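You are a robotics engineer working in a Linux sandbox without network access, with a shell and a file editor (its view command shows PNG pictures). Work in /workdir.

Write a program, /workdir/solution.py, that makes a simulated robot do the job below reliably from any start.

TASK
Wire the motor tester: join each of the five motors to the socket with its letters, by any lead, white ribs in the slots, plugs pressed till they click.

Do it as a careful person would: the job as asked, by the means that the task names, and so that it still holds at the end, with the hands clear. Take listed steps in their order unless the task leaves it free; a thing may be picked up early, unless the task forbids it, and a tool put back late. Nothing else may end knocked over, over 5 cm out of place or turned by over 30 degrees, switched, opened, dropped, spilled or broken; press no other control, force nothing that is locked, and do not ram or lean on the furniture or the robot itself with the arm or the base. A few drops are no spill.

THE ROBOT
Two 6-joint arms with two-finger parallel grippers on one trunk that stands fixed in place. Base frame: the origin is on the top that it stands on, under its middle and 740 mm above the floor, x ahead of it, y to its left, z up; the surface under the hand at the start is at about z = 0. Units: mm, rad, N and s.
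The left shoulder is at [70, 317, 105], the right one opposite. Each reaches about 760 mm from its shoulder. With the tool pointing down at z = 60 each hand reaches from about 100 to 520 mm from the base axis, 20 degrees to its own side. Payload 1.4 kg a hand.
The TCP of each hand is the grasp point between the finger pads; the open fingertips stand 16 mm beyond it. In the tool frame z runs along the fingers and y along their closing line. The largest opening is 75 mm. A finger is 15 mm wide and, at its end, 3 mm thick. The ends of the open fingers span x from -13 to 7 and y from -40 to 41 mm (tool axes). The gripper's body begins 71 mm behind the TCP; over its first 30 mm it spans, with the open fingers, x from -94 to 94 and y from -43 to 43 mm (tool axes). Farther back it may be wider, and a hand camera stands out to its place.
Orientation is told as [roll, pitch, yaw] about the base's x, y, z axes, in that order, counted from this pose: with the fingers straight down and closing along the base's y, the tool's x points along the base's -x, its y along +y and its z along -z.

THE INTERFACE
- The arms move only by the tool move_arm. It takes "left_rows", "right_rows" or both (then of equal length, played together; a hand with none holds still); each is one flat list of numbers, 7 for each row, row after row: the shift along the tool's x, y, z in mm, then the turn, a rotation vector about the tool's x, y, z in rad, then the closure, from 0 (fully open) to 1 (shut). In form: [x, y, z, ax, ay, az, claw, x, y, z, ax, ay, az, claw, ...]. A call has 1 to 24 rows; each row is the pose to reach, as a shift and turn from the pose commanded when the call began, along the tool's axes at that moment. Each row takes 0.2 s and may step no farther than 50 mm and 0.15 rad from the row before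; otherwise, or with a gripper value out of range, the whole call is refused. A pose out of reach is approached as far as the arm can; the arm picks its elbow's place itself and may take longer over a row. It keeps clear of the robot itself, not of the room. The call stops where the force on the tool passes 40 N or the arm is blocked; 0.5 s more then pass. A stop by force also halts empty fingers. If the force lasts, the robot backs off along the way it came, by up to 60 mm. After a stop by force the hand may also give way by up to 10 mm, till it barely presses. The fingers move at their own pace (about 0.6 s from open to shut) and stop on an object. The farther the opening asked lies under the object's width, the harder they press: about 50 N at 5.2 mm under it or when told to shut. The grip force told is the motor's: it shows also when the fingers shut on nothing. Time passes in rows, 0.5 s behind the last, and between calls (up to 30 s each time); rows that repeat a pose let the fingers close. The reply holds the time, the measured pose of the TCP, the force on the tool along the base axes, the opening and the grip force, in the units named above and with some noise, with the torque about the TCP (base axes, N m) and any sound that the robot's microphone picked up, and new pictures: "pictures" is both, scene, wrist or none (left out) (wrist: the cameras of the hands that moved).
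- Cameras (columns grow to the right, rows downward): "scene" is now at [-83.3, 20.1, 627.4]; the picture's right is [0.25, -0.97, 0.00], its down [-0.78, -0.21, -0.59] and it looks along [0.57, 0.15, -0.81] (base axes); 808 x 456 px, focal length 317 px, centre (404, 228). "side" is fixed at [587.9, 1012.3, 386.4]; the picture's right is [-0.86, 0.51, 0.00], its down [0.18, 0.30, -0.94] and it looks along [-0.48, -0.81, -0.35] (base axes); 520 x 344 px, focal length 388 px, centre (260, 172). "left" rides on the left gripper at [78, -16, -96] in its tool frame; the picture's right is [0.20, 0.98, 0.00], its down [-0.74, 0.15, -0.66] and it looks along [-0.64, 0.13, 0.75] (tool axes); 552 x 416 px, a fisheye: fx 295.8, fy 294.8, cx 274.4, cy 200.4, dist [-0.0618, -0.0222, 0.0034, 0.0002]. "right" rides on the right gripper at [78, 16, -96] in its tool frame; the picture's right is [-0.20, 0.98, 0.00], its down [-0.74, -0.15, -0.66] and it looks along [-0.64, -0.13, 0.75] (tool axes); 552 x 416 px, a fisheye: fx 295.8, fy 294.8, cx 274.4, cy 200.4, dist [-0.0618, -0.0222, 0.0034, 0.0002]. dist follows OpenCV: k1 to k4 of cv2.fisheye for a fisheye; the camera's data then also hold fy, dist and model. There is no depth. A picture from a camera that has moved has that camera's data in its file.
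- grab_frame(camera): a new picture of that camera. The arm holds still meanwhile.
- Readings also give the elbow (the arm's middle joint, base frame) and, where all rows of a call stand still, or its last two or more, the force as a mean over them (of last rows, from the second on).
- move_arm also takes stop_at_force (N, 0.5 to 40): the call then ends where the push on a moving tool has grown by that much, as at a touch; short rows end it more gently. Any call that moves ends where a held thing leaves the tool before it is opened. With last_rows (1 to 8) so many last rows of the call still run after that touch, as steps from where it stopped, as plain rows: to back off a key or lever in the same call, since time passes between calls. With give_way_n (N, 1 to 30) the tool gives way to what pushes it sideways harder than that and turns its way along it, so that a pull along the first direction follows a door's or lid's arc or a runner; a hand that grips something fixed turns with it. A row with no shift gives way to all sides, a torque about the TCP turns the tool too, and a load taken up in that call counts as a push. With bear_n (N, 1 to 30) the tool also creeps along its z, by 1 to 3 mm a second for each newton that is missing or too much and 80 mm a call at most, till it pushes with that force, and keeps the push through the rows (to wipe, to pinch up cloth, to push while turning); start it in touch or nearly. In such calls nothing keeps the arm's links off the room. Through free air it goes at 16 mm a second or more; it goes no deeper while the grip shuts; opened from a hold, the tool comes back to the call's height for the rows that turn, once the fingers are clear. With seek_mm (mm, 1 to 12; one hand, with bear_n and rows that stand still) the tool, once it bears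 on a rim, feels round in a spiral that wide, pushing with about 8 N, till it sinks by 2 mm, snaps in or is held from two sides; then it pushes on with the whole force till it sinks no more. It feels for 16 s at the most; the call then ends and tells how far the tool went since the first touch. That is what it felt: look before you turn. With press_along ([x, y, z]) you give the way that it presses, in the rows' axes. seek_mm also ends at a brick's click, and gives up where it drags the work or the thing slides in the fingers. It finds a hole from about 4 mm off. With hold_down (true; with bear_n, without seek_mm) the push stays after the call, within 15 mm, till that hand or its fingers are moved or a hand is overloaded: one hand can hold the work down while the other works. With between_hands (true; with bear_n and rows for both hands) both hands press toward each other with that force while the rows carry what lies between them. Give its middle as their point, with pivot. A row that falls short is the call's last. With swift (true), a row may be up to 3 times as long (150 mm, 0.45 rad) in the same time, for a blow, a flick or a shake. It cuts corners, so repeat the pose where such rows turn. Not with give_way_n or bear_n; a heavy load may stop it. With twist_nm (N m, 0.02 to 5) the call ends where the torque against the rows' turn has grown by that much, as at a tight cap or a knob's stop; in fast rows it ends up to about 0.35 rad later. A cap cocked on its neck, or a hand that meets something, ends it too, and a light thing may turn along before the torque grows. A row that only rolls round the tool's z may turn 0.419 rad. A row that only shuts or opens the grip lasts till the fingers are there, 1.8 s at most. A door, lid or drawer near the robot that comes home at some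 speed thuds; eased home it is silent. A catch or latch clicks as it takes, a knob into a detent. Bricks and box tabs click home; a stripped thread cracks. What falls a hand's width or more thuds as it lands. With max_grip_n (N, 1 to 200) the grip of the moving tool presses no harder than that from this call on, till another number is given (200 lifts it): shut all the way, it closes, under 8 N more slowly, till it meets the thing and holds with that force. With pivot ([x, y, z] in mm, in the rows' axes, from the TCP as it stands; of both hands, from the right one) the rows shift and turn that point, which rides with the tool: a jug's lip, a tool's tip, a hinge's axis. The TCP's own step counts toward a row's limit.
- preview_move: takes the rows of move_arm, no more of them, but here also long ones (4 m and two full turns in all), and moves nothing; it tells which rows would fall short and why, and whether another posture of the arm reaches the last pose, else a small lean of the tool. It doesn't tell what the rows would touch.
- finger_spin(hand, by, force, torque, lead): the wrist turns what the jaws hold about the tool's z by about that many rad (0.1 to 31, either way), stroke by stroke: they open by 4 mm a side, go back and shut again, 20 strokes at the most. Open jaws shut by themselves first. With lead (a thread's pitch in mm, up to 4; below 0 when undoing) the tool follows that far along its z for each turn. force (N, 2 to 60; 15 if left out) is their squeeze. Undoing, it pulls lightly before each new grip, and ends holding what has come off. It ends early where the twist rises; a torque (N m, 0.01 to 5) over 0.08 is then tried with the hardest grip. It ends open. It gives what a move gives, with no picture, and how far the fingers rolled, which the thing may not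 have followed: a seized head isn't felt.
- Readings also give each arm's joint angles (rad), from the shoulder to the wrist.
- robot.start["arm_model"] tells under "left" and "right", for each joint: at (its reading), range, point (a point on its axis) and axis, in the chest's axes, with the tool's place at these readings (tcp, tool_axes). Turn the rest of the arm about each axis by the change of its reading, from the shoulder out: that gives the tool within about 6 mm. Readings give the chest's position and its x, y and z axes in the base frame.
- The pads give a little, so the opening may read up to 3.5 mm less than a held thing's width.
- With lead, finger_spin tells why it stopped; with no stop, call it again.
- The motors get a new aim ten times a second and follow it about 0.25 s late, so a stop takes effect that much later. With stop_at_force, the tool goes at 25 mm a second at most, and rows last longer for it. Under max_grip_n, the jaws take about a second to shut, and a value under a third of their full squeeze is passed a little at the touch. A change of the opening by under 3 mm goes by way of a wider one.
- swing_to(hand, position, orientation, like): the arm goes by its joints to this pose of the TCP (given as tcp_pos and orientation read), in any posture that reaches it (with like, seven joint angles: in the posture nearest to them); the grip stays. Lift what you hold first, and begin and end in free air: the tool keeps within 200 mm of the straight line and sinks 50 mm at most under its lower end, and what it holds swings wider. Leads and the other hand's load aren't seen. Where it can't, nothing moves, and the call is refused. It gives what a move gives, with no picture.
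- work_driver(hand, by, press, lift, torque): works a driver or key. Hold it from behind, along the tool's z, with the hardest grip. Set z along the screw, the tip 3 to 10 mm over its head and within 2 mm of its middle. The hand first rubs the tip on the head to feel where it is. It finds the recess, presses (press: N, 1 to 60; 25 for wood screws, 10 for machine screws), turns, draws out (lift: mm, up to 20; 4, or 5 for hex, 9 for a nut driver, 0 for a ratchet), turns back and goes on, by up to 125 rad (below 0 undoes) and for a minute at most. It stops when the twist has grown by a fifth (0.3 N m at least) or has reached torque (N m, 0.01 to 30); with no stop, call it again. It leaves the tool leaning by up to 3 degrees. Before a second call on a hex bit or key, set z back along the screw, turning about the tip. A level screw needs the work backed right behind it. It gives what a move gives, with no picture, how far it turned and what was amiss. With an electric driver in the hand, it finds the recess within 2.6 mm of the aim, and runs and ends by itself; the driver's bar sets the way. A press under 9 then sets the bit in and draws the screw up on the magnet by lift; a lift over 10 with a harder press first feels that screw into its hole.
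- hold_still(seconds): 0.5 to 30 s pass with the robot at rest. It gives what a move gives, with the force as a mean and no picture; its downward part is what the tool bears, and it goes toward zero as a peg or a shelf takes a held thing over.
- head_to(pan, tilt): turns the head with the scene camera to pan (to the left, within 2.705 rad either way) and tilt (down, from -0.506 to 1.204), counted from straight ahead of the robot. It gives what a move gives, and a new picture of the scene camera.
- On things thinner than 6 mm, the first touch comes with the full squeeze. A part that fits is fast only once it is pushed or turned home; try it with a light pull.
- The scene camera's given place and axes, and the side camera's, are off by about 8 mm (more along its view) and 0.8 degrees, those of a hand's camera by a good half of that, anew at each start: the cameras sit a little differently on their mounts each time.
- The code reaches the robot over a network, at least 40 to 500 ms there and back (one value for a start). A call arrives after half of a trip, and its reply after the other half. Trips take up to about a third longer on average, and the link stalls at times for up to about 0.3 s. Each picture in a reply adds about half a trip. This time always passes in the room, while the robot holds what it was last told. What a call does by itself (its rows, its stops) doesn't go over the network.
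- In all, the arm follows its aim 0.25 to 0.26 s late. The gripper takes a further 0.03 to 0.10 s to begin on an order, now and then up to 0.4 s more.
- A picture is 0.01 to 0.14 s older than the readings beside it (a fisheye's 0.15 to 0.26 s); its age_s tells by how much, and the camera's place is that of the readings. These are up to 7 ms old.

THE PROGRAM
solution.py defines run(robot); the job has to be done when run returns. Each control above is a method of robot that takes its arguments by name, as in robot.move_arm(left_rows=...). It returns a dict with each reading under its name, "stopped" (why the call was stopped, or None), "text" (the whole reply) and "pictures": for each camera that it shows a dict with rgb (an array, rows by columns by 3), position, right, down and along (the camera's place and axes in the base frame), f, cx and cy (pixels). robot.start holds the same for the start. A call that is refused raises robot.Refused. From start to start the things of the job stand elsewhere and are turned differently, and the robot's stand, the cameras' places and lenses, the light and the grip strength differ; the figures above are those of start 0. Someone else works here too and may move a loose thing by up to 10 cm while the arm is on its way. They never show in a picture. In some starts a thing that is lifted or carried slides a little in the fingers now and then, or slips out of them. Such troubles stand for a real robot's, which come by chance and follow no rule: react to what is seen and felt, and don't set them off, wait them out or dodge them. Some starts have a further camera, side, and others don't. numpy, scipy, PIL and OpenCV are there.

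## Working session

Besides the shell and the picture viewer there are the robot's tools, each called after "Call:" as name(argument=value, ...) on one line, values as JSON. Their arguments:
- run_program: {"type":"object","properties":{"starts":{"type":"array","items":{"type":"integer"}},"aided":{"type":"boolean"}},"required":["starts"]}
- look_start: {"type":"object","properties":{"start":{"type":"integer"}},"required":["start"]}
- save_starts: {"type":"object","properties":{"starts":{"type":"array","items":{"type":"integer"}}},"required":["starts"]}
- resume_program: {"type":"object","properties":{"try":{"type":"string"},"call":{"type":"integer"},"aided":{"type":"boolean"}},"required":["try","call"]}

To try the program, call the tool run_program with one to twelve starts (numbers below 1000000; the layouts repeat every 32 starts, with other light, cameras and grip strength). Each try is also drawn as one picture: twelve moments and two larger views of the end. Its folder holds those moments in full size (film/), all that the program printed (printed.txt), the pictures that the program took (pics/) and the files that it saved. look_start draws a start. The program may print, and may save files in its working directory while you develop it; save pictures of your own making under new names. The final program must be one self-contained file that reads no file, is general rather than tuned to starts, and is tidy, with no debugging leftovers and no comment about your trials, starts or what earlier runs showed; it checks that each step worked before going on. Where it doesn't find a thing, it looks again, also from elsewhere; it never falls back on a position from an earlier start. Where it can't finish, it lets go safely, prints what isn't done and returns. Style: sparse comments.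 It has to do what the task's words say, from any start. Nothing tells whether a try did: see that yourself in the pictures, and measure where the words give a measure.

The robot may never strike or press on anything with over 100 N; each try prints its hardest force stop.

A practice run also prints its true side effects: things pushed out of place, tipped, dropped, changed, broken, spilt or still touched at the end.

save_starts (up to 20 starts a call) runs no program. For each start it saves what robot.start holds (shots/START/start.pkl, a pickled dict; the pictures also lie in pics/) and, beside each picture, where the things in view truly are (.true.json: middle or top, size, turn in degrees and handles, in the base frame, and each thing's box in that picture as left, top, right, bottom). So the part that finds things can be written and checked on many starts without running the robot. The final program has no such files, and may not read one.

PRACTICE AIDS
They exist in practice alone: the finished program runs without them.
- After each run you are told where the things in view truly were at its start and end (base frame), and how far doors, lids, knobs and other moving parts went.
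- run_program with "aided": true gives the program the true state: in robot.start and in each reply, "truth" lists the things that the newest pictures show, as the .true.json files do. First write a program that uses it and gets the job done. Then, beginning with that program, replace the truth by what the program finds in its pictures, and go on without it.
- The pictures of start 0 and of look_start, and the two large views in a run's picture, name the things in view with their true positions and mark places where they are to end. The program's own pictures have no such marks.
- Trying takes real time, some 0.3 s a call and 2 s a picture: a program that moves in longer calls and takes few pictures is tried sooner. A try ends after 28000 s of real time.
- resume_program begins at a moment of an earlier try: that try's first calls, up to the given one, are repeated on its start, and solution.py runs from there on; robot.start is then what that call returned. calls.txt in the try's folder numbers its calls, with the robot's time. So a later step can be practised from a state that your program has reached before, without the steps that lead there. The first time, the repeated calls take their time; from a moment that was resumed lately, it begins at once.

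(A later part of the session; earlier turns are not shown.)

Call:
run_program(starts=[0], aided=true)

```text
start 0: the program ran to its end; ended at 1575 s after 492 calls; force stops 0; side effects: none; picture: runs/023_start0/film.png
truly, at the start (base frame, mm): red-plugged lead middle [182.0, 601.0, 3.0]; red lead plug middle [186.0, 494.0, 6.0], turned 14.0 degrees; red lead plug middle [229.0, 504.0, 6.0], turned 14.0 degrees; blue-plugged lead middle [299.0, 609.0, 3.0]; blue lead plug middle [278.0, 503.0, 6.0], turned 0.0 degrees; blue lead plug middle [322.0, 503.0, 6.0], turned 0.0 degrees; green-plugged lead middle [399.0, 597.0, 3.0]; green lead plug middle [386.0, 489.0, 6.0], turned 5.0 degrees; green lead plug middle [430.0, 493.0, 6.0], turned 5.0 degrees; yellow-plugged lead middle [126.0, 26.0, 3.0]; yellow lead plug middle [103.0, 132.0, 6.0], turned -179.0 degrees; yellow lead plug middle [147.0, 132.0, 6.0], turned -179.0 degrees; orange-plugged lead middle [343.0, -84.0, 3.0]; orange lead plug middle [336.0, 24.0, 6.0], turned 172.0 degrees; orange lead plug middle [380.0, 18.0, 6.0], turned 172.0 degrees; ring gear middle [290.0, -265.0, 14.0], turned -90.0 degrees
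truly, at the end (base frame, mm): red-plugged lead middle [320.0, 337.0, 68.0]; red lead plug middle [242.0, 270.0, 48.0], turned -90.0 degrees; red lead plug middle [370.0, 405.0, 58.0], turned -165.0 degrees; blue-plugged lead middle [260.0, 361.0, 30.0]; blue lead plug middle [246.0, 423.0, 14.0], turned -70.0 degrees; blue lead plug middle [232.0, 446.0, 15.0], turned 168.0 degrees; green-plugged lead middle [396.0, 363.0, 31.0]; green lead plug middle [385.0, 476.0, 8.0], turned 172.0 degrees; green lead plug middle [290.0, 373.0, 17.0], turned -167.0 degrees; yellow-plugged lead middle [263.0, 127.0, 29.0]; yellow lead plug middle [327.0, 215.0, 14.0], turned 145.0 degrees; yellow lead plug middle [241.0, 170.0, 49.0], turned -90.0 degrees; orange-plugged lead middle [316.0, 174.0, 74.0]; orange lead plug middle [229.0, 124.0, 19.0], turned -86.0 degrees; orange lead plug middle [242.0, 220.0, 48.0], turned -90.0 degrees; ring gear middle [290.0, -265.0, 14.0], turned -90.0 degrees
Y, green lead: stopped in row 20 (left hand): the held thing left the tool; the commanded pose is now the measured one
Y, green lead: no room for the fingers
Y, green lead: no room for the fingers
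Y, green lead: no room for the fingers
Y, green lead: no room for the fingers
Y, green lead: no room for the fingers
Y, green lead: no room for the fingers
the green lead could not be plugged in at Y
Y, green lead: no room for the fingers
Y, green lead: no room for the fingers
Y, green lead: no room for the fingers
Y, green lead: no room for the fingers
Y, green lead: no room for the fingers
Y, green lead: no room for the fingers
Y, green lead: no room for the fingers
the green lead could not be plugged in at Y
ZL, red lead: the plug is out of reach
ZL, red lead: the plug does not click
ZL, red lead: the plug does not click
E, yellow lead: no room for the fingers
E, yellow lead: no room for the fingers
E, yellow lead: the plug is out of reach
E, yellow lead: the plug is out of reach
E, yellow lead: the plug is out of reach
E, yellow lead: the plug is out of reach
E, yellow lead: the plug is out of reach
the yellow lead could not be plugged in at E
X, blue lead: the plug does not click
X, blue lead: no plug shows between the fingers
X, blue lead: stopped in row 6 (left hand): the held thing left the tool; the commanded pose is now the measured one
X, blue lead: no room for the fingers
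X, blue lead: the fingers closed to 6.6 mm
X, blue lead: the plug is out of reach
the blue lead could not be plugged in at X
X, blue lead: the fingers closed to 0.0 mm
X, blue lead: the plug is out of reach
X, blue lead: the fingers closed to 0.0 mm
X, blue lead: the plug is out of reach
X, blue lead: the fingers closed to 0.0 mm
X, blue lead: the plug is out of reach
X, blue lead: stopped in row 14 (left hand): the held thing left the tool; the commanded pose is now the measured one
the blue lead could not be plugged in at X
ZR, orange lead: the plug is not where it was
ZR, orange lead: stopped in row 20 (left hand): the held thing left the tool; the commanded pose is now the measured one
ZR, orange lead: the plug is out of reach
ZR, orange lead: the plug is out of reach
ZR, orange lead: the plug is out of reach
ZR, orange lead: the plug is out of reach
ZR, orange lead: the plug is out of reach
the orange lead could not be plugged in at ZR
seated 4 t 1574.5
```

View /workdir/runs/023_start0/film.png

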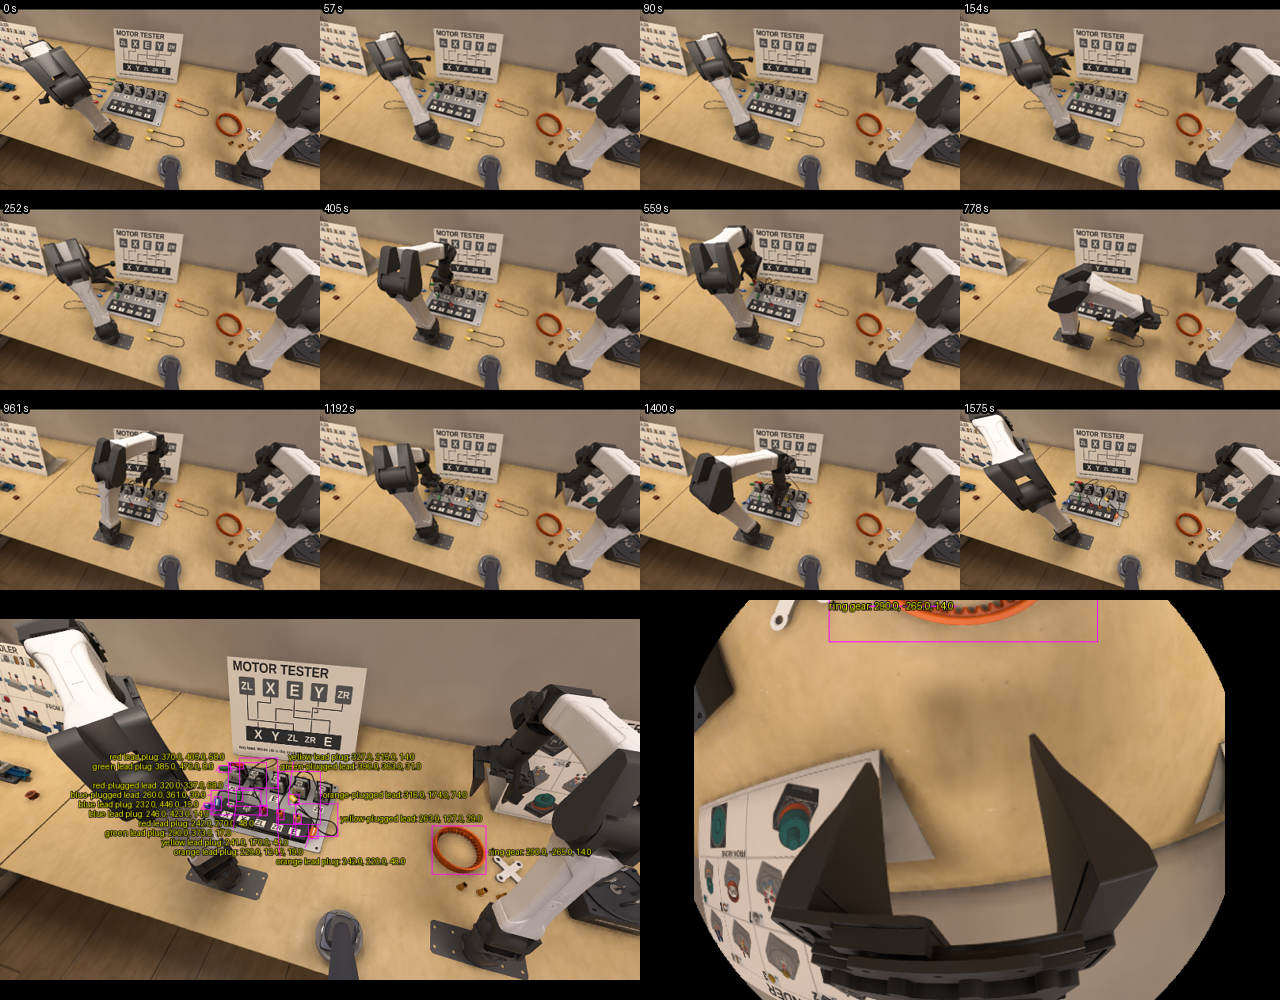

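```bash
cd /workdir; ls runs/023_start0 | grep -v snap; wc runs/023_start0/log.txt; grep -v 'snap\|   fix' runs/023_start0/log.txt | cut -c1-230 | head -90
```

```text
calls.txt
film
film.png
log.txt
pics
printed.txt
solution.py
views.pkl
  849 11064 56250 runs/023_start0/log.txt
fingers 0.9886363636363636 [  79.1  -17.4 -101.5] [195. 160. 108.]
  cal 0 17 [-0.1  6.6  6.7 -1.1  1.3 -2. ]
  cal 1 18 [-3.6 -3.  -1.7 -0.3 -0.  -0.1]
  cal 4 16 [-0.2 -0.2 -0.4  0.   0.  -0.1]
  cal 2 6 [-0.7 -0.3 -0.2 -0.2  0.2  0.1]
  cal 3 4 [ 1.4 -1.1  0.6 -0.2 -0.5  0. ]
{'red': [array([-68.5, 237.6,   6.4]), array([-111.7,  227.5,    7. ])], 'orange': [array([  78.7, -248.4,    6.3]), array([  36.3, -242.5,    6.9])], 'yellow': [array([ 96.5, 320.2,   6.7]), array([ -0.8, 343.6,   6.6]), array([ 
== green ('motor', 3) 0 t 19.1
  plug [132.4 220.5   7.2] nose [ 0.1 -1.  -0.1] rib [ 0.  -0.1  1. ] 0.8 <[ 82. 217.   6.] y5 t90> <[126. 221.   6.] y5 t90>
  plug [ 89.4 217.5   6.8] nose [ 0.1 -1.  -0. ] rib [ 0. -0.  1.] 0.81 <[ 82. 217.   6.] y5 t90> <[126. 221.   6.] y5 t90>
  grasp 1.04 70 0 True
  near [131.2 222.   -1.1] [ 0.1 -1.  -0.1] [ 0.  -0.1  1. ] 0.81 gap -8.3 <[ 82. 217.   6.] y5 t90> <[126. 221.   6.] y5 t90>
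  near [130.2 224.4  -4. ] [ 0.1 -1.  -0.1] [ 0.  -0.1  1. ] 0.84 gap -10.9 <[ 82. 217.   6.] y5 t90> <[126. 221.   6.] y5 t90>
  down [-0.3  0.1  2.9] [12.6 -0.  15. ] [-4.7, -3.3, -0.3]
  held [ 6.7  0.5 25.7] 71 0 0.89 w 15.8 2.3 <[ 82. 217.   6.] y5 t90> <[127. 221.  39.] y4 t87>
  pivot 1.09 [-20.7  99.5  46.6] [-1.  0.  0.] goal 2 [-4. 24.]
== green ('motor', 3) 1 t 51.4
  plug [ 85.7 203.8  11.1] nose [-0.3  0.9  0.2] rib [ 1.   0.3 -0.1] 0.87 <[ 79. 203.   9.] y-163 t90> <[ -8. 115.  18.] y-167 t63>
  plug [ 85.3 204.2   9.1] nose [-0.3  1.   0. ] rib [0.9 0.3 0.2] 0.84 <[ 79. 203.   9.] y-163 t90> <[ -8. 115.  18.] y-167 t63>
  grasp 3.39 -105 3 True
  near [ 83.9 213.2 -12.6] [-0.3  0.9  0.3] [1.  0.2 0.2] 0.85 gap -25.2 <[ 79. 203.   9.] y-163 t90> <[ -8. 115.  18.] y-167 t63>
== green ('motor', 3) 2 t 70.7
  plug [ 85.1 202.8   9. ] nose [-0.3  1.   0.1] rib [ 1.   0.3 -0. ] 0.86 <[ 79. 203.   9.] y-163 t90> <[ -8. 115.  18.] y-167 t63>
  plug [ 84.9 204.5   9.4] nose [-0.3  1.   0. ] rib [-0.9 -0.3 -0.2] 0.82 <[ 79. 203.   9.] y-163 t90> <[ -8. 115.  18.] y-167 t63>
  grasp 3.55 -110 1 True
  near [ 84.4 211.4  -9.6] [-0.3  1.   0.2] [-1.  -0.2 -0.2] 0.89 gap -21.0 <[ 79. 203.   9.] y-163 t90> <[ -8. 115.  18.] y-167 t63>
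== green ('motor', 3) 3 t 87.3
  plug [ 85.  203.4  11.7] nose [-0.2  0.9  0.2] rib [1.  0.2 0. ] 0.84 <[ 79. 203.   9.] y-163 t90> <[ -8. 115.  18.] y-167 t63>
  plug [ 84.7 204.5   9. ] nose [-0.3  1.   0. ] rib [-0.9 -0.3 -0.2] 0.82 <[ 79. 203.   9.] y-163 t90> <[ -8. 115.  18.] y-167 t63>
  grasp 3.39 -105 1 True
  near [ 83.2 213.8 -16.6] [-0.3  1.   0.2] [-0.9 -0.2 -0.2] 0.88 gap -28.1 <[ 79. 203.   9.] y-163 t90> <[ -8. 115.  18.] y-167 t63>
== green ('motor', 3) 4 t 104.2
  plug [ 85.1 202.5   8.6] nose [-0.3  1.   0. ] rib [1.  0.3 0. ] 0.86 <[ 79. 203.   9.] y-163 t90> <[ -8. 115.  18.] y-167 t63>
  plug [ 84.4 204.6  10. ] nose [-0.3  1.   0.1] rib [-0.9 -0.3 -0.2] 0.82 <[ 79. 203.   9.] y-163 t90> <[ -8. 115.  18.] y-167 t63>
  grasp 3.66 -110 1 True
  near [ 83.6 212.7 -11.5] [-0.3  0.9  0.2] [-1.  -0.2 -0.2] 0.88 gap -23.6 <[ 79. 203.   9.] y-163 t90> <[ -8. 115.  18.] y-167 t63>
== green ('motor', 3) 5 t 121.2
  plug [ 84.9 202.7  10.6] nose [-0.3  0.9  0.2] rib [ 1.   0.3 -0. ] 0.87 <[ 79. 203.   9.] y-163 t90> <[ -8. 115.  18.] y-167 t63>
  plug [ 84.1 204.4  11.1] nose [-0.3  0.9  0.1] rib [-0.9 -0.3 -0.2] 0.81 <[ 79. 203.   9.] y-163 t90> <[ -8. 115.  18.] y-167 t63>
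  grasp 3.76 -110 1 True
  near [ 82.9 215.5 -13.6] [-0.3  0.9  0.3] [-1.  -0.2 -0.2] 0.88 gap -26.3 <[ 79. 203.   9.] y-163 t90> <[ -8. 115.  18.] y-167 t63>
== green ('motor', 3) 6 t 137.8
  plug [ 84.9 203.   11. ] nose [-0.3  0.9  0.2] rib [ 1.   0.3 -0. ] 0.87 <[ 79. 203.   9.] y-163 t90> <[ -8. 115.  18.] y-167 t63>
  plug [ 84.6 204.5  10.4] nose [-0.3  1.   0.1] rib [-0.9 -0.3 -0.2] 0.82 <[ 79. 203.   9.] y-163 t90> <[ -8. 115.  18.] y-167 t63>
  grasp 3.66 -110 1 True
  near [ 83.8 213.1 -12.3] [-0.3  0.9  0.2] [-1.  -0.2 -0.2] 0.88 gap -24.7 <[ 79. 203.   9.] y-163 t90> <[ -8. 115.  18.] y-167 t63>
== green ('box', 1) 0 t 154.5
  plug [ 84.7 202.9  11.9] nose [-0.2  0.9  0.3] rib [1.  0.3 0. ] 0.85 <[ 79. 203.   9.] y-163 t90> <[ -8. 115.  18.] y-167 t63>
  plug [ 84.7 204.5   9. ] nose [-0.3  1.   0. ] rib [-1.  -0.3 -0.2] 0.81 <[ 79. 203.   9.] y-163 t90> <[ -8. 115.  18.] y-167 t63>
  grasp 3.33 -110 1 True
  near [ 84.4 210.8  -8.8] [-0.3  1.   0.2] [-1.  -0.2 -0.2] 0.89 gap -20.2 <[ 79. 203.   9.] y-163 t90> <[ -8. 115.  18.] y-167 t63>
== green ('box', 1) 1 t 171.1
  plug [ 84.9 202.7  10.5] nose [-0.3  1.   0.2] rib [ 1.   0.3 -0. ] 0.86 <[ 79. 203.   9.] y-163 t90> <[ -8. 115.  18.] y-167 t63>
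  plug [ 84.4 204.5   9.3] nose [-0.3  1.   0. ] rib [-0.9 -0.3 -0.2] 0.81 <[ 79. 203.   9.] y-163 t90> <[ -8. 115.  18.] y-167 t63>
  grasp 3.43 -110 1 True
  near [ 84.8 211.4 -10.7] [-0.3  1.   0.2] [-1.  -0.2 -0.2] 0.89 gap -22.2 <[ 79. 203.   9.] y-163 t90> <[ -8. 115.  18.] y-167 t63>
== green ('box', 1) 2 t 187.9
  plug [ 84.9 203.2  11.5] nose [-0.3  0.9  0.2] rib [1.  0.3 0. ] 0.84 <[ 79. 203.   9.] y-163 t90> <[ -8. 115.  18.] y-167 t63>
  plug [ 85.1 204.3   9.3] nose [-0.3  1.   0. ] rib [-0.9 -0.3 -0.2] 0.83 <[ 79. 203.   9.] y-163 t90> <[ -8. 115.  18.] y-167 t63>
  grasp 3.43 -110 1 True
  near [ 84.  212.1 -10.7] [-0.3  1.   0.2] [-1.  -0.2 -0.2] 0.87 gap -22.0 <[ 79. 203.   9.] y-163 t90> <[ -8. 115.  18.] y-167 t63>
== green ('box', 1) 3 t 204.5
  plug [ 84.8 202.8  10.8] nose [-0.3  0.9  0.2] rib [1.  0.3 0. ] 0.86 <[ 79. 203.   9.] y-163 t90> <[ -8. 115.  18.] y-167 t63>
  plug [ 84.5 204.5   9.1] nose [-0.3  1.   0. ] rib [-1.  -0.3 -0.2] 0.81 <[ 79. 203.   9.] y-163 t90> <[ -8. 115.  18.] y-167 t63>
  grasp 3.33 -110 1 True
  near [ 84.4 211.  -10.4] [-0.3  1.   0.2] [-1.  -0.2 -0.2] 0.89 gap -21.8 <[ 79. 203.   9.] y-163 t90> <[ -8. 115.  18.] y-167 t63>
== green ('box', 1) 4 t 221.5
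  plug [ 85.  202.2  11.7] nose [-0.3  0.9  0.2] rib [ 1.   0.3 -0. ] 0.86 <[ 79. 203.   9.] y-163 t90> <[ -8. 115.  18.] y-167 t63>
  plug [ 84.6 204.4   8.9] nose [-0.3  1.  -0. ] rib [-0.9 -0.3 -0.2] 0.81 <[ 79. 203.   9.] y-163 t90> <[ -8. 115.  18.] y-167 t63>
  grasp 3.41 -110 1 True
  near [ 84.1 211.1  -9.7] [-0.3  1.   0.1] [-1.  -0.2 -0.2] 0.88 gap -19.9 <[ 79. 203.   9.] y-163 t90> <[ -8. 115.  18.] y-167 t63>
== green ('box', 1) 5 t 238.2
  plug [ 84.5 202.7  11.1] nose [-0.3  0.9  0.2] rib [1.  0.3 0. ] 0.85 <[ 79. 203.   9.] y-163 t90> <[ -8. 115.  18.] y-167 t63>
  plug [ 84.6 204.4   9.1] nose [-0.3  1.   0. ] rib [-0.9 -0.3 -0.2] 0.81 <[ 79. 203.   9.] y-163 t90> <[ -8. 115.  18.] y-167 t63>
  grasp 3.32 -110 1 True
  near [ 84.2 210.9  -9.5] [-0.3  1.   0.2] [-1.  -0.2 -0.2] 0.89 gap -20.8 <[ 79. 203.   9.] y-163 t90> <[ -8. 115.  18.] y-167 t63>
== green ('box', 1) 6 t 254.9
  plug [ 84.9 202.4   9. ] nose [-0.3  1.   0.1] rib [ 1.   0.3 -0. ] 0.87 <[ 79. 203.   9.] y-163 t90> <[ -8. 115.  18.] y-167 t63>
  plug [ 84.5 204.6  10.2] nose [-0.3  1.   0.1] rib [-0.9 -0.3 -0.2] 0.82 <[ 79. 203.   9.] y-163 t90> <[ -8. 115.  18.] y-167 t63>
  grasp 3.54 -110 1 True
  near [ 83.3 212.9 -11.4] [-0.3  0.9  0.2] [-1.  -0.2 -0.2] 0.88 gap -23.5 <[ 79. 203.   9.] y-163 t90> <[ -8. 115.  18.] y-167 t63>
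== red ('box', 2) 0 t 271.9
  plug [-112.   223.     6.9] nose [ 0.2 -1.  -0.1] rib [ 0.  -0.1  1. ] 0.85 <[-118.  222.    6.] y14 t90> <[-75. 232.   6.] y14 t90>
  plug [-68.4 233.5   7. ] nose [ 0.2 -1.  -0. ] rib [-0.1 -0.   1. ] 0.83 <[-118.  222.    6.] y14 t90> <[-75. 232.   6.] y14 t90>
  grasp 0.8 65 0 True
  near [-112.8  223.6    5.9] [ 0.2 -1.  -0.1] [ 0.1 -0.1  1. ] 0.87 gap -1.1 <[-118.  222.    6.] y14 t90> <[-75. 232.   6.] y14 t90>
  near [-112.1  223.5    6.7] [ 0.2 -1.  -0.1] [ 0.1 -0.1  1. ] 0.87 gap -0.4 <[-118.  222.    6.] y14 t90> <[-75. 232.   6.] y14 t90>
  down [-0.4 -1.3  2.7] [12.  -0.  15.7] [-1.3, 2.7, 4.6]
  held [ 9.   1.3 18.9] 68 0 0.88 w 15.8 6.5 <[-120.  224.   42.] y14 t90> <[-75. 232.   6.] y14 t90>
  pivot 0.6 [-84.7 150.4  41.4] [ 0. -1.  0.] goal 0 [-20.  12.]
```

```bash
cd /workdir; grep -v '   fix' runs/023_start0/log.txt | awk '/== red/{f=1} f' | sed 's/  */ /g' | awk '/^ snap/{printf " #%s", $2; next} {printf "\n%s", substr($0,1,200)}' | head -130
```

```text
== red ('box', 2) 0 t 271.9
 plug [-112. 223. 6.9] nose [ 0.2 -1. -0.1] rib [ 0. -0.1 1. ] 0.85 <[-118. 222. 6.] y14 t90> <[-75. 232. 6.] y14 t90> #44
 plug [-68.4 233.5 7. ] nose [ 0.2 -1. -0. ] rib [-0.1 -0. 1. ] 0.83 <[-118. 222. 6.] y14 t90> <[-75. 232. 6.] y14 t90> #45
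 grasp 0.8 65 0 True
 near [-112.8 223.6 5.9] [ 0.2 -1. -0.1] [ 0.1 -0.1 1. ] 0.87 gap -1.1 <[-118. 222. 6.] y14 t90> <[-75. 232. 6.] y14 t90> #46
 near [-112.1 223.5 6.7] [ 0.2 -1. -0.1] [ 0.1 -0.1 1. ] 0.87 gap -0.4 <[-118. 222. 6.] y14 t90> <[-75. 232. 6.] y14 t90> #47
 down [-0.4 -1.3 2.7] [12. -0. 15.7] [-1.3, 2.7, 4.6]
 held [ 9. 1.3 18.9] 68 0 0.88 w 15.8 6.5 <[-120. 224. 42.] y14 t90> <[-75. 232. 6.] y14 t90> #48
 pivot 0.6 [-84.7 150.4 41.4] [ 0. -1. 0.] goal 0 [-20. 12.]
 wall [-1.7 -1.9 -1.3] [-0.3 0.4 -0.1] <[-94. 139. 25.] y0 t1> <[-15. 193. 6.] y49 t89>
 held [-12.2 1.5 30. ] -3 0 0.82 w 15.8 4.3 <[-94. 146. 70.] y0 t1> <[-10. 193. 9.] y53 t73> #49
 held [-11.4 2. 29. ] -4 0 0.79 w 14.9 46.4 <[-75. -6. 76.] y-89 t2> <[ 10. 171. 15.] y5 t72> #50
 held [-12.3 1.8 29.9] -4 0 0.82 w 14.9 46.2 <[-68. -5. 65.] y-90 t2> <[ 10. 170. 15.] y2 t73> #51
 miss [-1. -1.2 0. ] nose [-2.7 -1.6 3.2]
 held [-11.9 1.3 29.5] -3 0 0.82 w 14.9 46.8 <[-67. -4. 65.] y-89 t2> <[ 10. 170. 15.] y2 t73> #52
 miss [-1.4 -0.5 -0. ] nose [-3.3 -1. 3.6]
 held [-11.2 1.3 29.1] -2 0 0.84 w 14.9 46.5 <[-67. -3. 65.] y-90 t1> <[ 10. 170. 15.] y2 t73> #53
 miss [-0.3 0.7 0. ] nose [-2.9 0.1 4.6]
 pressed snap [ 2.1 0.2 -13. ] [2.3, -0.2, 14.6] <[-62. -2. 48.] y-90 t1> <[ 10. 170. 16.] y0 t72>
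== red ('motor', 0) 0 t 316.4
 plug [ 20. 172.6 13.6] nose [-0.1 0.9 -0.4] rib [-0.2 -0.4 -0.9] 0.81 <[-62. -2. 48.] y-90 t0> <[ 15. 170. 18.] y-19 t72> #54
 plug [ 21.8 171.5 12.1] nose [-0.1 1. -0.2] rib [ 0.2 -0.2 -1. ] 0.84 <[-62. -2. 48.] y-90 t0> <[ 15. 170. 18.] y-19 t72> #55
== red ('motor', 0) 1 t 335.9
 plug [ 20.2 171.8 13.7] nose [-0.1 0.9 -0.3] rib [-0.3 -0.4 -0.9] 0.82 <[-62. -2. 48.] y-90 t0> <[ 15. 170. 18.] y-19 t72> #56
 plug [ 21.3 172.6 12.7] nose [-0.1 1. -0.3] rib [ 0.2 -0.2 -1. ] 0.83 <[-62. -2. 48.] y-90 t0> <[ 15. 170. 18.] y-19 t72> #57
 grasp 3.37 -90 0 True
 near [ 21.5 173.4 14.1] [-0.1 0.9 -0.3] [ 0.2 -0.3 -0.9] 0.83 gap 0.9 <[-62. -2. 48.] y-90 t0> <[ 15. 170. 18.] y-19 t72> #58
 near [ 21.4 173.1 16.1] [-0.1 0.9 -0.3] [ 0.2 -0.3 -0.9] 0.83 gap 2.9 <[-62. -2. 48.] y-90 t0> <[ 15. 170. 18.] y-19 t72> #59
 down [-0.6 0.1 -0.7] [-16.8 -0. 8.5] [0.7, 0.6, 0.9]
 held [-16.4 1.4 9.3] -87 3 0.87 w 12.2 6.3 <[-62. -2. 48.] y-90 t0> <[ 13. 169. 58.] y-49 t71> #60
 pivot 1.54 [-49.4 163.6 31.6] [ 0. -1. 0.] goal 0 [-24. 16.]
 wall [0.2 5.6 1.8] [ 0.1 1.6 -0.2] <[-62. -2. 48.] y-90 t0> <[-56. 145. 37.] y90 t28>
 held [-2.7 2.1 19.1] -29 3 0.58 w 12.2 5.7 <[-62. -2. 48.] y-90 t0> <[-58. 144. 80.] y89 t30> #61
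 pivot 0.22 [-50.1 150.1 42.9] [ 0. -1. 0.] goal 0 [-24. 16.]
 wall [-1.9 3.1 -2.6] [ 0.6 0.6 -0.2] <[-62. -2. 48.] y-90 t0> <[-59. 143. 31.] y90 t15>
 held [ 2.5 1.1 17.3] -17 3 0.83 w 12.2 5.6 <[-62. -2. 48.] y-90 t0> <[-59. 144. 78.] y89 t16> #62
 held [ 3.3 1.1 15.6] -18 3 0.84 w 11.3 50.3 <[-62. -2. 48.] y-90 t0> <[ 44. 142. 96.] y90 t2> #63
 held [ 3.4 1. 15.5] -18 3 0.85 w 11.3 50.6 <[-62. -2. 48.] y-90 t0> <[ 46. 139. 82.] y90 t2> #64
 miss [-0.1 -0.4 0. ] nose [-0.4 0.2 2.6]
 pressed [-3. -2.4 -9.8] [-1.1, -1.6, 24.0] <[-62. -2. 48.] y-90 t0> <[ 47. 137. 77.] y90 t4>
 held [ 3.9 0.8 14.7] -19 3 0.85 w 11.3 49.4 <[-62. -2. 48.] y-90 t0> <[ 44. 142. 93.] y90 t3> #65
 held [ 4. 0.3 14.9] -18 3 0.84 w 11.3 50.3 <[-62. -2. 48.] y-90 t0> <[ 46. 139. 81.] y90 t3> #66
 miss [-1. 0.7 0. ] nose [-1.3 1.3 2.7]
 pressed [-3.5 -1.4 -8.8] [-1.1, -1.7, 24.4] <[-62. -2. 48.] y-90 t0> <[ 47. 137. 77.] y90 t4>
 held [ 3.7 1.1 14.9] -18 3 0.85 w 11.3 49.5 <[-62. -2. 48.] y-90 t0> <[ 45. 142. 93.] y90 t3> #67
 held [ 3.4 1. 15.4] -18 3 0.85 w 11.3 49.9 <[-62. -2. 48.] y-90 t0> <[ 45. 140. 83.] y90 t3> #68
 miss [-1.2 0.9 0. ] nose [-1.7 1.7 3.7]
 held [ 3.2 1.1 15.4] -18 3 0.86 w 11.3 49.7 <[-62. -2. 48.] y-90 t0> <[ 46. 139. 82.] y90 t3> #69
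 miss [ 0.4 -0.6 0. ] nose [-0. 0.2 3.2]
 pressed [-2.6 -3. -9.9] [-0.9, -3.2, 23.5] <[-62. -2. 48.] y-90 t0> <[ 47. 137. 76.] y90 t4>
 held [ 3.1 1.2 15.4] -19 3 0.83 w 11.3 49.9 <[-62. -2. 48.] y-90 t0> <[ 44. 143. 93.] y90 t3> #70
 held [ 3.6 0.8 15.1] -19 3 0.86 w 11.3 50.2 <[-62. -2. 48.] y-90 t0> <[ 45. 140. 83.] y90 t4> #71
 miss [-0.8 1.4 0. ] nose [-1.2 2.2 3.9]
 held [ 3.2 1. 15.6] -18 3 0.86 w 11.3 49.9 <[-62. -2. 48.] y-90 t0> <[ 45. 139. 81.] y90 t3> #72
 miss [-1.6 0.7 0. ] nose [-1.8 1. 1.7]
 held [ 3.7 0.7 14.8] -18 3 0.85 w 11.3 49.9 <[-62. -2. 48.] y-90 t0> <[ 45. 138. 82.] y90 t2> #73
 miss [-1.1 -0.7 0. ] nose [-1.5 0.3 3.8]
 pressed [-2.8 -3.1 -9. ] [-0.5, -2.7, 24.8] <[-62. -2. 48.] y-90 t0> <[ 47. 137. 77.] y90 t4>
 lay [-75.8 218.9 34.2] [ 0.8 -0.4 -0.4]
== red ('motor', 0) 2 t 465.3
 plug [-99. 208.3 12.1] nose [0.6 0.8 0.2] rib [-0.7 0.6 -0.4] 0.9 <[-62. -2. 48.] y-90 t0> <[-105. 207. 6.] y-37 t90> #74
 plug [-97.9 209.1 10.3] nose [0.6 0.8 0.1] rib [-0.7 0.6 -0.3] 0.89 <[-62. -2. 48.] y-90 t0> <[-105. 207. 6.] y-37 t90> #75
 grasp 1.79 -80 1 True
 near [-97.1 209.5 9.6] [0.6 0.8 0.1] [-0.7 0.6 -0.2] 0.79 gap -0.8 <[-62. -2. 48.] y-90 t0> <[-105. 207. 6.] y-37 t90> #76
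 near [-96.4 210.5 8.2] [0.7 0.7 0. ] [-0.7 0.7 -0.2] 0.76 gap -1.1 <[-62. -2. 48.] y-90 t0> <[-105. 207. 6.] y-37 t90> #77
 down [-1.6 -1.9 4.7] [-15.7 0.2 13.1] [-3.5, -1.9, 5.4]
 held [-16.3 -1.4 17.1] -70 0 0.79 w 16.0 5.7 <[-62. -2. 48.] y-90 t0> <[-104. 206. 42.] y-41 t91> #78
 pivot 0.46 [-66.6 158.1 41.9] [ 0. -1. 0.] goal 2 [-4. 24.]
 wall [0.3 0.3 0.1] [ 0.2 -0. 0.1] <[-62. -2. 48.] y-90 t0> <[-73. 140. 24.] y180 t12>
 held [ 2.3 -0.3 27.9] -14 0 0.84 w 15.7 4.4 <[-62. -2. 48.] y-90 t0> <[-74. 146. 68.] y180 t13> #79
 pivot 0.25 [-47.7 141.2 53.9] [ 0. -1. 0.] goal 2 [-4. 24.]
 wall [-1.3 -5.1 -1.5] [-0.2 -1.4 0. ] <[-62. -2. 48.] y-90 t0> <[-55. 141. 26.] y180 t17>
 held [11. 0. 30.6] 8 0 0.9 w 15.7 4.0 <[-62. -2. 48.] y-90 t0> <[-55. 148. 72.] y179 t8> #80
 held [ 9.1 0.8 34.8] 10 0 0.84 w 14.8 46.9 <[-62. -2. 48.] y-90 t0> <[ 36. 136. 98.] y-91 t1> #81
 held [ 8.5 0.9 35.6] 9 0 0.86 w 14.8 46.7 <[-62. -2. 48.] y-90 t0> <[ 40. 137. 87.] y-91 t1> #82
 miss [-1. -0.2 0. ] nose [-3. -0.6 3. ]
 pressed [ -3.6 -1.2 -10. ] [-0.6, 0.5, 24.5] <[-62. -2. 48.] y-90 t0> <[ 43. 135. 78.] y-91 t1>
 held [ 8.6 1. 35.2] 9 0 0.86 w 14.8 47.1 <[-62. -2. 48.] y-90 t0> <[ 35. 134. 98.] y-92 t1> #83
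 held [ 8.9 0.9 34.9] 9 0 0.86 w 14.8 46.6 <[-62. -2. 48.] y-90 t0> <[ 39. 138. 87.] y-91 t1> #84
 miss [-2.9 0.9 0. ] nose [-5. 0.4 3.4]
 held [ 8.6 0.9 35.2] 9 0 0.87 w 14.8 47.4 <[-62. -2. 48.] y-90 t0> <[ 41. 137. 86.] y-91 t1> #85
 miss [-1.3 0.2 0. ] nose [-2.4 0. 1.6]
 held [ 8.7 0.7 34.8] 8 0 0.86 w 14.8 47.3 <[-62. -2. 48.] y-90 t0> <[ 40. 137. 88.] y-91 t0> #86
 miss [-1.3 0.4 0. ] nose [-3.8 -0.1 3.8]
 pressed [-1.2 -0.1 -8.6] [0.9, -1.1, 24.5] <[-62. -2. 48.] y-90 t0> <[ 45. 137. 78.] y-91 t0>
 held [ 8.7 1.3 34.9] 8 0 0.86 w 14.8 47.1 <[-62. -2. 48.] y-90 t0> <[ 35. 134. 98.] y-91 t1> #87
 held [ 8.8 0.8 34.8] 9 0 0.86 w 14.8 46.8 <[-62. -2. 48.] y-90 t0> <[ 40. 137. 87.] y-91 t1> #88
 miss [-1.8 0.4 0. ] nose [-3.7 0. 3. ]
 held [ 9.1 0.9 34.4] 9 0 0.86 w 14.8 47.8 <[-62. -2. 48.] y-90 t0> <[ 41. 137. 87.] y-91 t1> #89
 miss [-1.7 -0.1 0. ] nose [-3.6 -0.5 3. ]
 held [ 8.4 1.3 35.1] 8 0 0.87 w 14.8 47.0 <[-62. -2. 48.] y-90 t0> <[ 41. 136. 85.] y-91 t1> #90
 miss [-1.9 -0.9 0. ] nose [-2.5 -1. 0.9]
 pressed [-3.9 -1. -9.5] [1.2, 0.5, 24.9] <[-62. -2. 48.] y-90 t0> <[ 42. 137. 78.] y-91 t1>
 held [ 8.8 1.1 34.5] 8 0 0.86 w 14.8 47.1 <[-62. -2. 48.] y-90 t0> <[ 33. 135. 97.] y-91 t2> #91
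 held [ 9.4 0.8 33.5] 9 0 0.85 w 14.8 47.6 <[-62. -2. 48.] y-90 t0> <[ 40. 136. 88.] y-91 t1> #92
 miss [-1.5 -0.3 0. ] nose [-4.4 -0.9 4.7]
 held [ 8.8 1.1 34.2] 9 0 0.87 w 14.8 47.3 <[-62. -2. 48.] y-90 t0> <[ 41. 136. 86.] y-91 t1> #93
 miss [-1.6 -0.9 0. ] nose [-2.9 -1.1 2.1]
 held [ 8.9 1. 34.4] 10 0 0.87 w 14.8 47.3 <[-62. -2. 48.] y-90 t0> <[ 41. 137. 87.] y-91 t1> #94
 miss [-1.2 -0. 0. ] nose [-2.9 -0.4 2.7]
 pressed [ -2.7 -0.6 -10.2] [-0.4, -0.3, 24.1] <[-62. -2. 48.] y-90 t0> <[ 43. 137. 78.] y-91 t1>
 lay [-67.4 202.4 40.7] [-0.5 0.8 0.4]
== red ('motor', 0) 3 t 583.7
 plug [-106.8 204.4 10.3] nose [0.7 0.7 0.1] rib [-0.7 0.6 -0.4] 0.9 <[-62. -2. 48.] y-90 t0> <[-113. 202. 7.] y-41 t88> #95
 plug [-106.3 205.1 9.8] nose [0.7 0.7 0. ] rib [-0.7 0.7 -0.2] 0.9 <[-62. -2. 48.] y-90 t0> <[-113. 202. 7.] y-41 t88> #96
 grasp 1.99 -85 1 True
 near [-106.6 202.5 10.9] [0.7 0.7 0. ] [-0.7 0.7 -0.2] 0.78 gap 1.6 <[-62. -2. 48.] y-90 t0> <[-113. 202. 7.] y-41 t88> #97
 near [-107.4 202. 11.3] [0.7 0.7 0. ] [-0.7 0.7 -0.2] 0.76 gap 2.2 <[-62. -2. 48.] y-90 t0> <[-113. 202. 7.] y-41 t88> #98
 down [-0.3 -1.2 2.2] [-16.2 0.6 12.7] [-0.4, -0.7, 2.7]
 held [-19.8 -0.7 19.2] -71 0 0.76 w 15.7 5.3 <[-62. -2. 48.] y-90 t0> <[-111. 201. 42.] y-45 t86> #99
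 pivot 0.52 [-85.3 160.8 44.9] [ 0. -1. 0.] goal 2 [-4. 24.]
 wall [-1.8 -5. -2.1] [ 0.2 -1.5 -0. ] <[-62. -2. 48.] y-90 t0> <[-93. 140. 22.] y180 t7>
 held [ 5.8 0.2 27.6] -7 0 0.84 w 15.7 3.7 <[-62. -2. 48.] y-90 t0> <[-94. 149. 69.] y-179 t6> #100
 held [ 4.1 0.5 30.5] -6 0 0.85 w 14.8 46.4 <[-62. -2. 48.] y-90 t0> <[ 40. 139. 93.] y-91 t2> #101
 held [ 4.2 0.6 29.2] -7 0 0.89 w 14.8 47.0 <[-62. -2. 48.] y-90 t0> <[ 44. 136. 82.] y-90 t1> #102
 miss [-0.3 -1.3 0. ] nose [-1.9 -1.7 3.7]
 held [ 5.2 0.5 28.1] -7 0 0.87 w 14.8 46.5 <[-62. -2. 48.] y-90 t0> <[ 44. 138. 82.] y-91 t1> #103
 miss [-0.9 1. 0. ] nose [-3.1 0.4 5. ]
 held [ 4.2 0.7 30.7] -6 0 0.86 w 14.8 46.3 <[-62. -2. 48.] y-90 t0> <[ 46. 138. 82.] y-90 t2> #104
 miss [0.1 0.4 0. ] nose [-0.7 0.2 1.8]
 pressed snap [ 2.2 0.5 -12.5] [2.2, 0.1, 16.6] <[-62. -2. 48.] y-90 t0> <[ 48. 138. 69.] y-90 t1>
== yellow ('box', 4) 0 t 641.2
 plug [-195.6 -138.2 7.2] nose [-0. 1. 0.] rib [ 0.1 -0. 1. ] 0.77 <[-201. -140. 6.] y-179 t90> <[-157. -140. 6.] y-179 t90> #105
 plug [-150.8 -137.7 6.9] nose [-0. 1. -0.] rib [0.1 0. 1. ] 0.79 <[-201. -140. 6.] y-179 t90> <[-157. -140. 6.] y-179 t90> #106
 grasp 0.62 70 0 True
 near [-151.2 -137.5 7.2] [-0. 1. -0.] [0. 0. 1.] 0.7 gap 0.7 <[-201. -140. 6.] y-179 t90> <[-157. -140. 6.] y-179 t90> #107
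 near [-151.3 -138.5 7.7] [-0. 1. -0.] [0. 0. 1.] 0.77 gap 1.2 <[-201. -140. 6.] y-179 t90> <[-157. -140. 6.] y-179 t90> #108
 down [-1.9 1.9 4.1] [12.4 0. 15.5] [1.9, -4.4, 3.4]
 held [ 9.7 0.1 17.8] 70 0 0.78 w 15.7 6.2 <[-201. -140. 6.] y-179 t90> <[-159. -140. 40.] y-178 t90> #109
```

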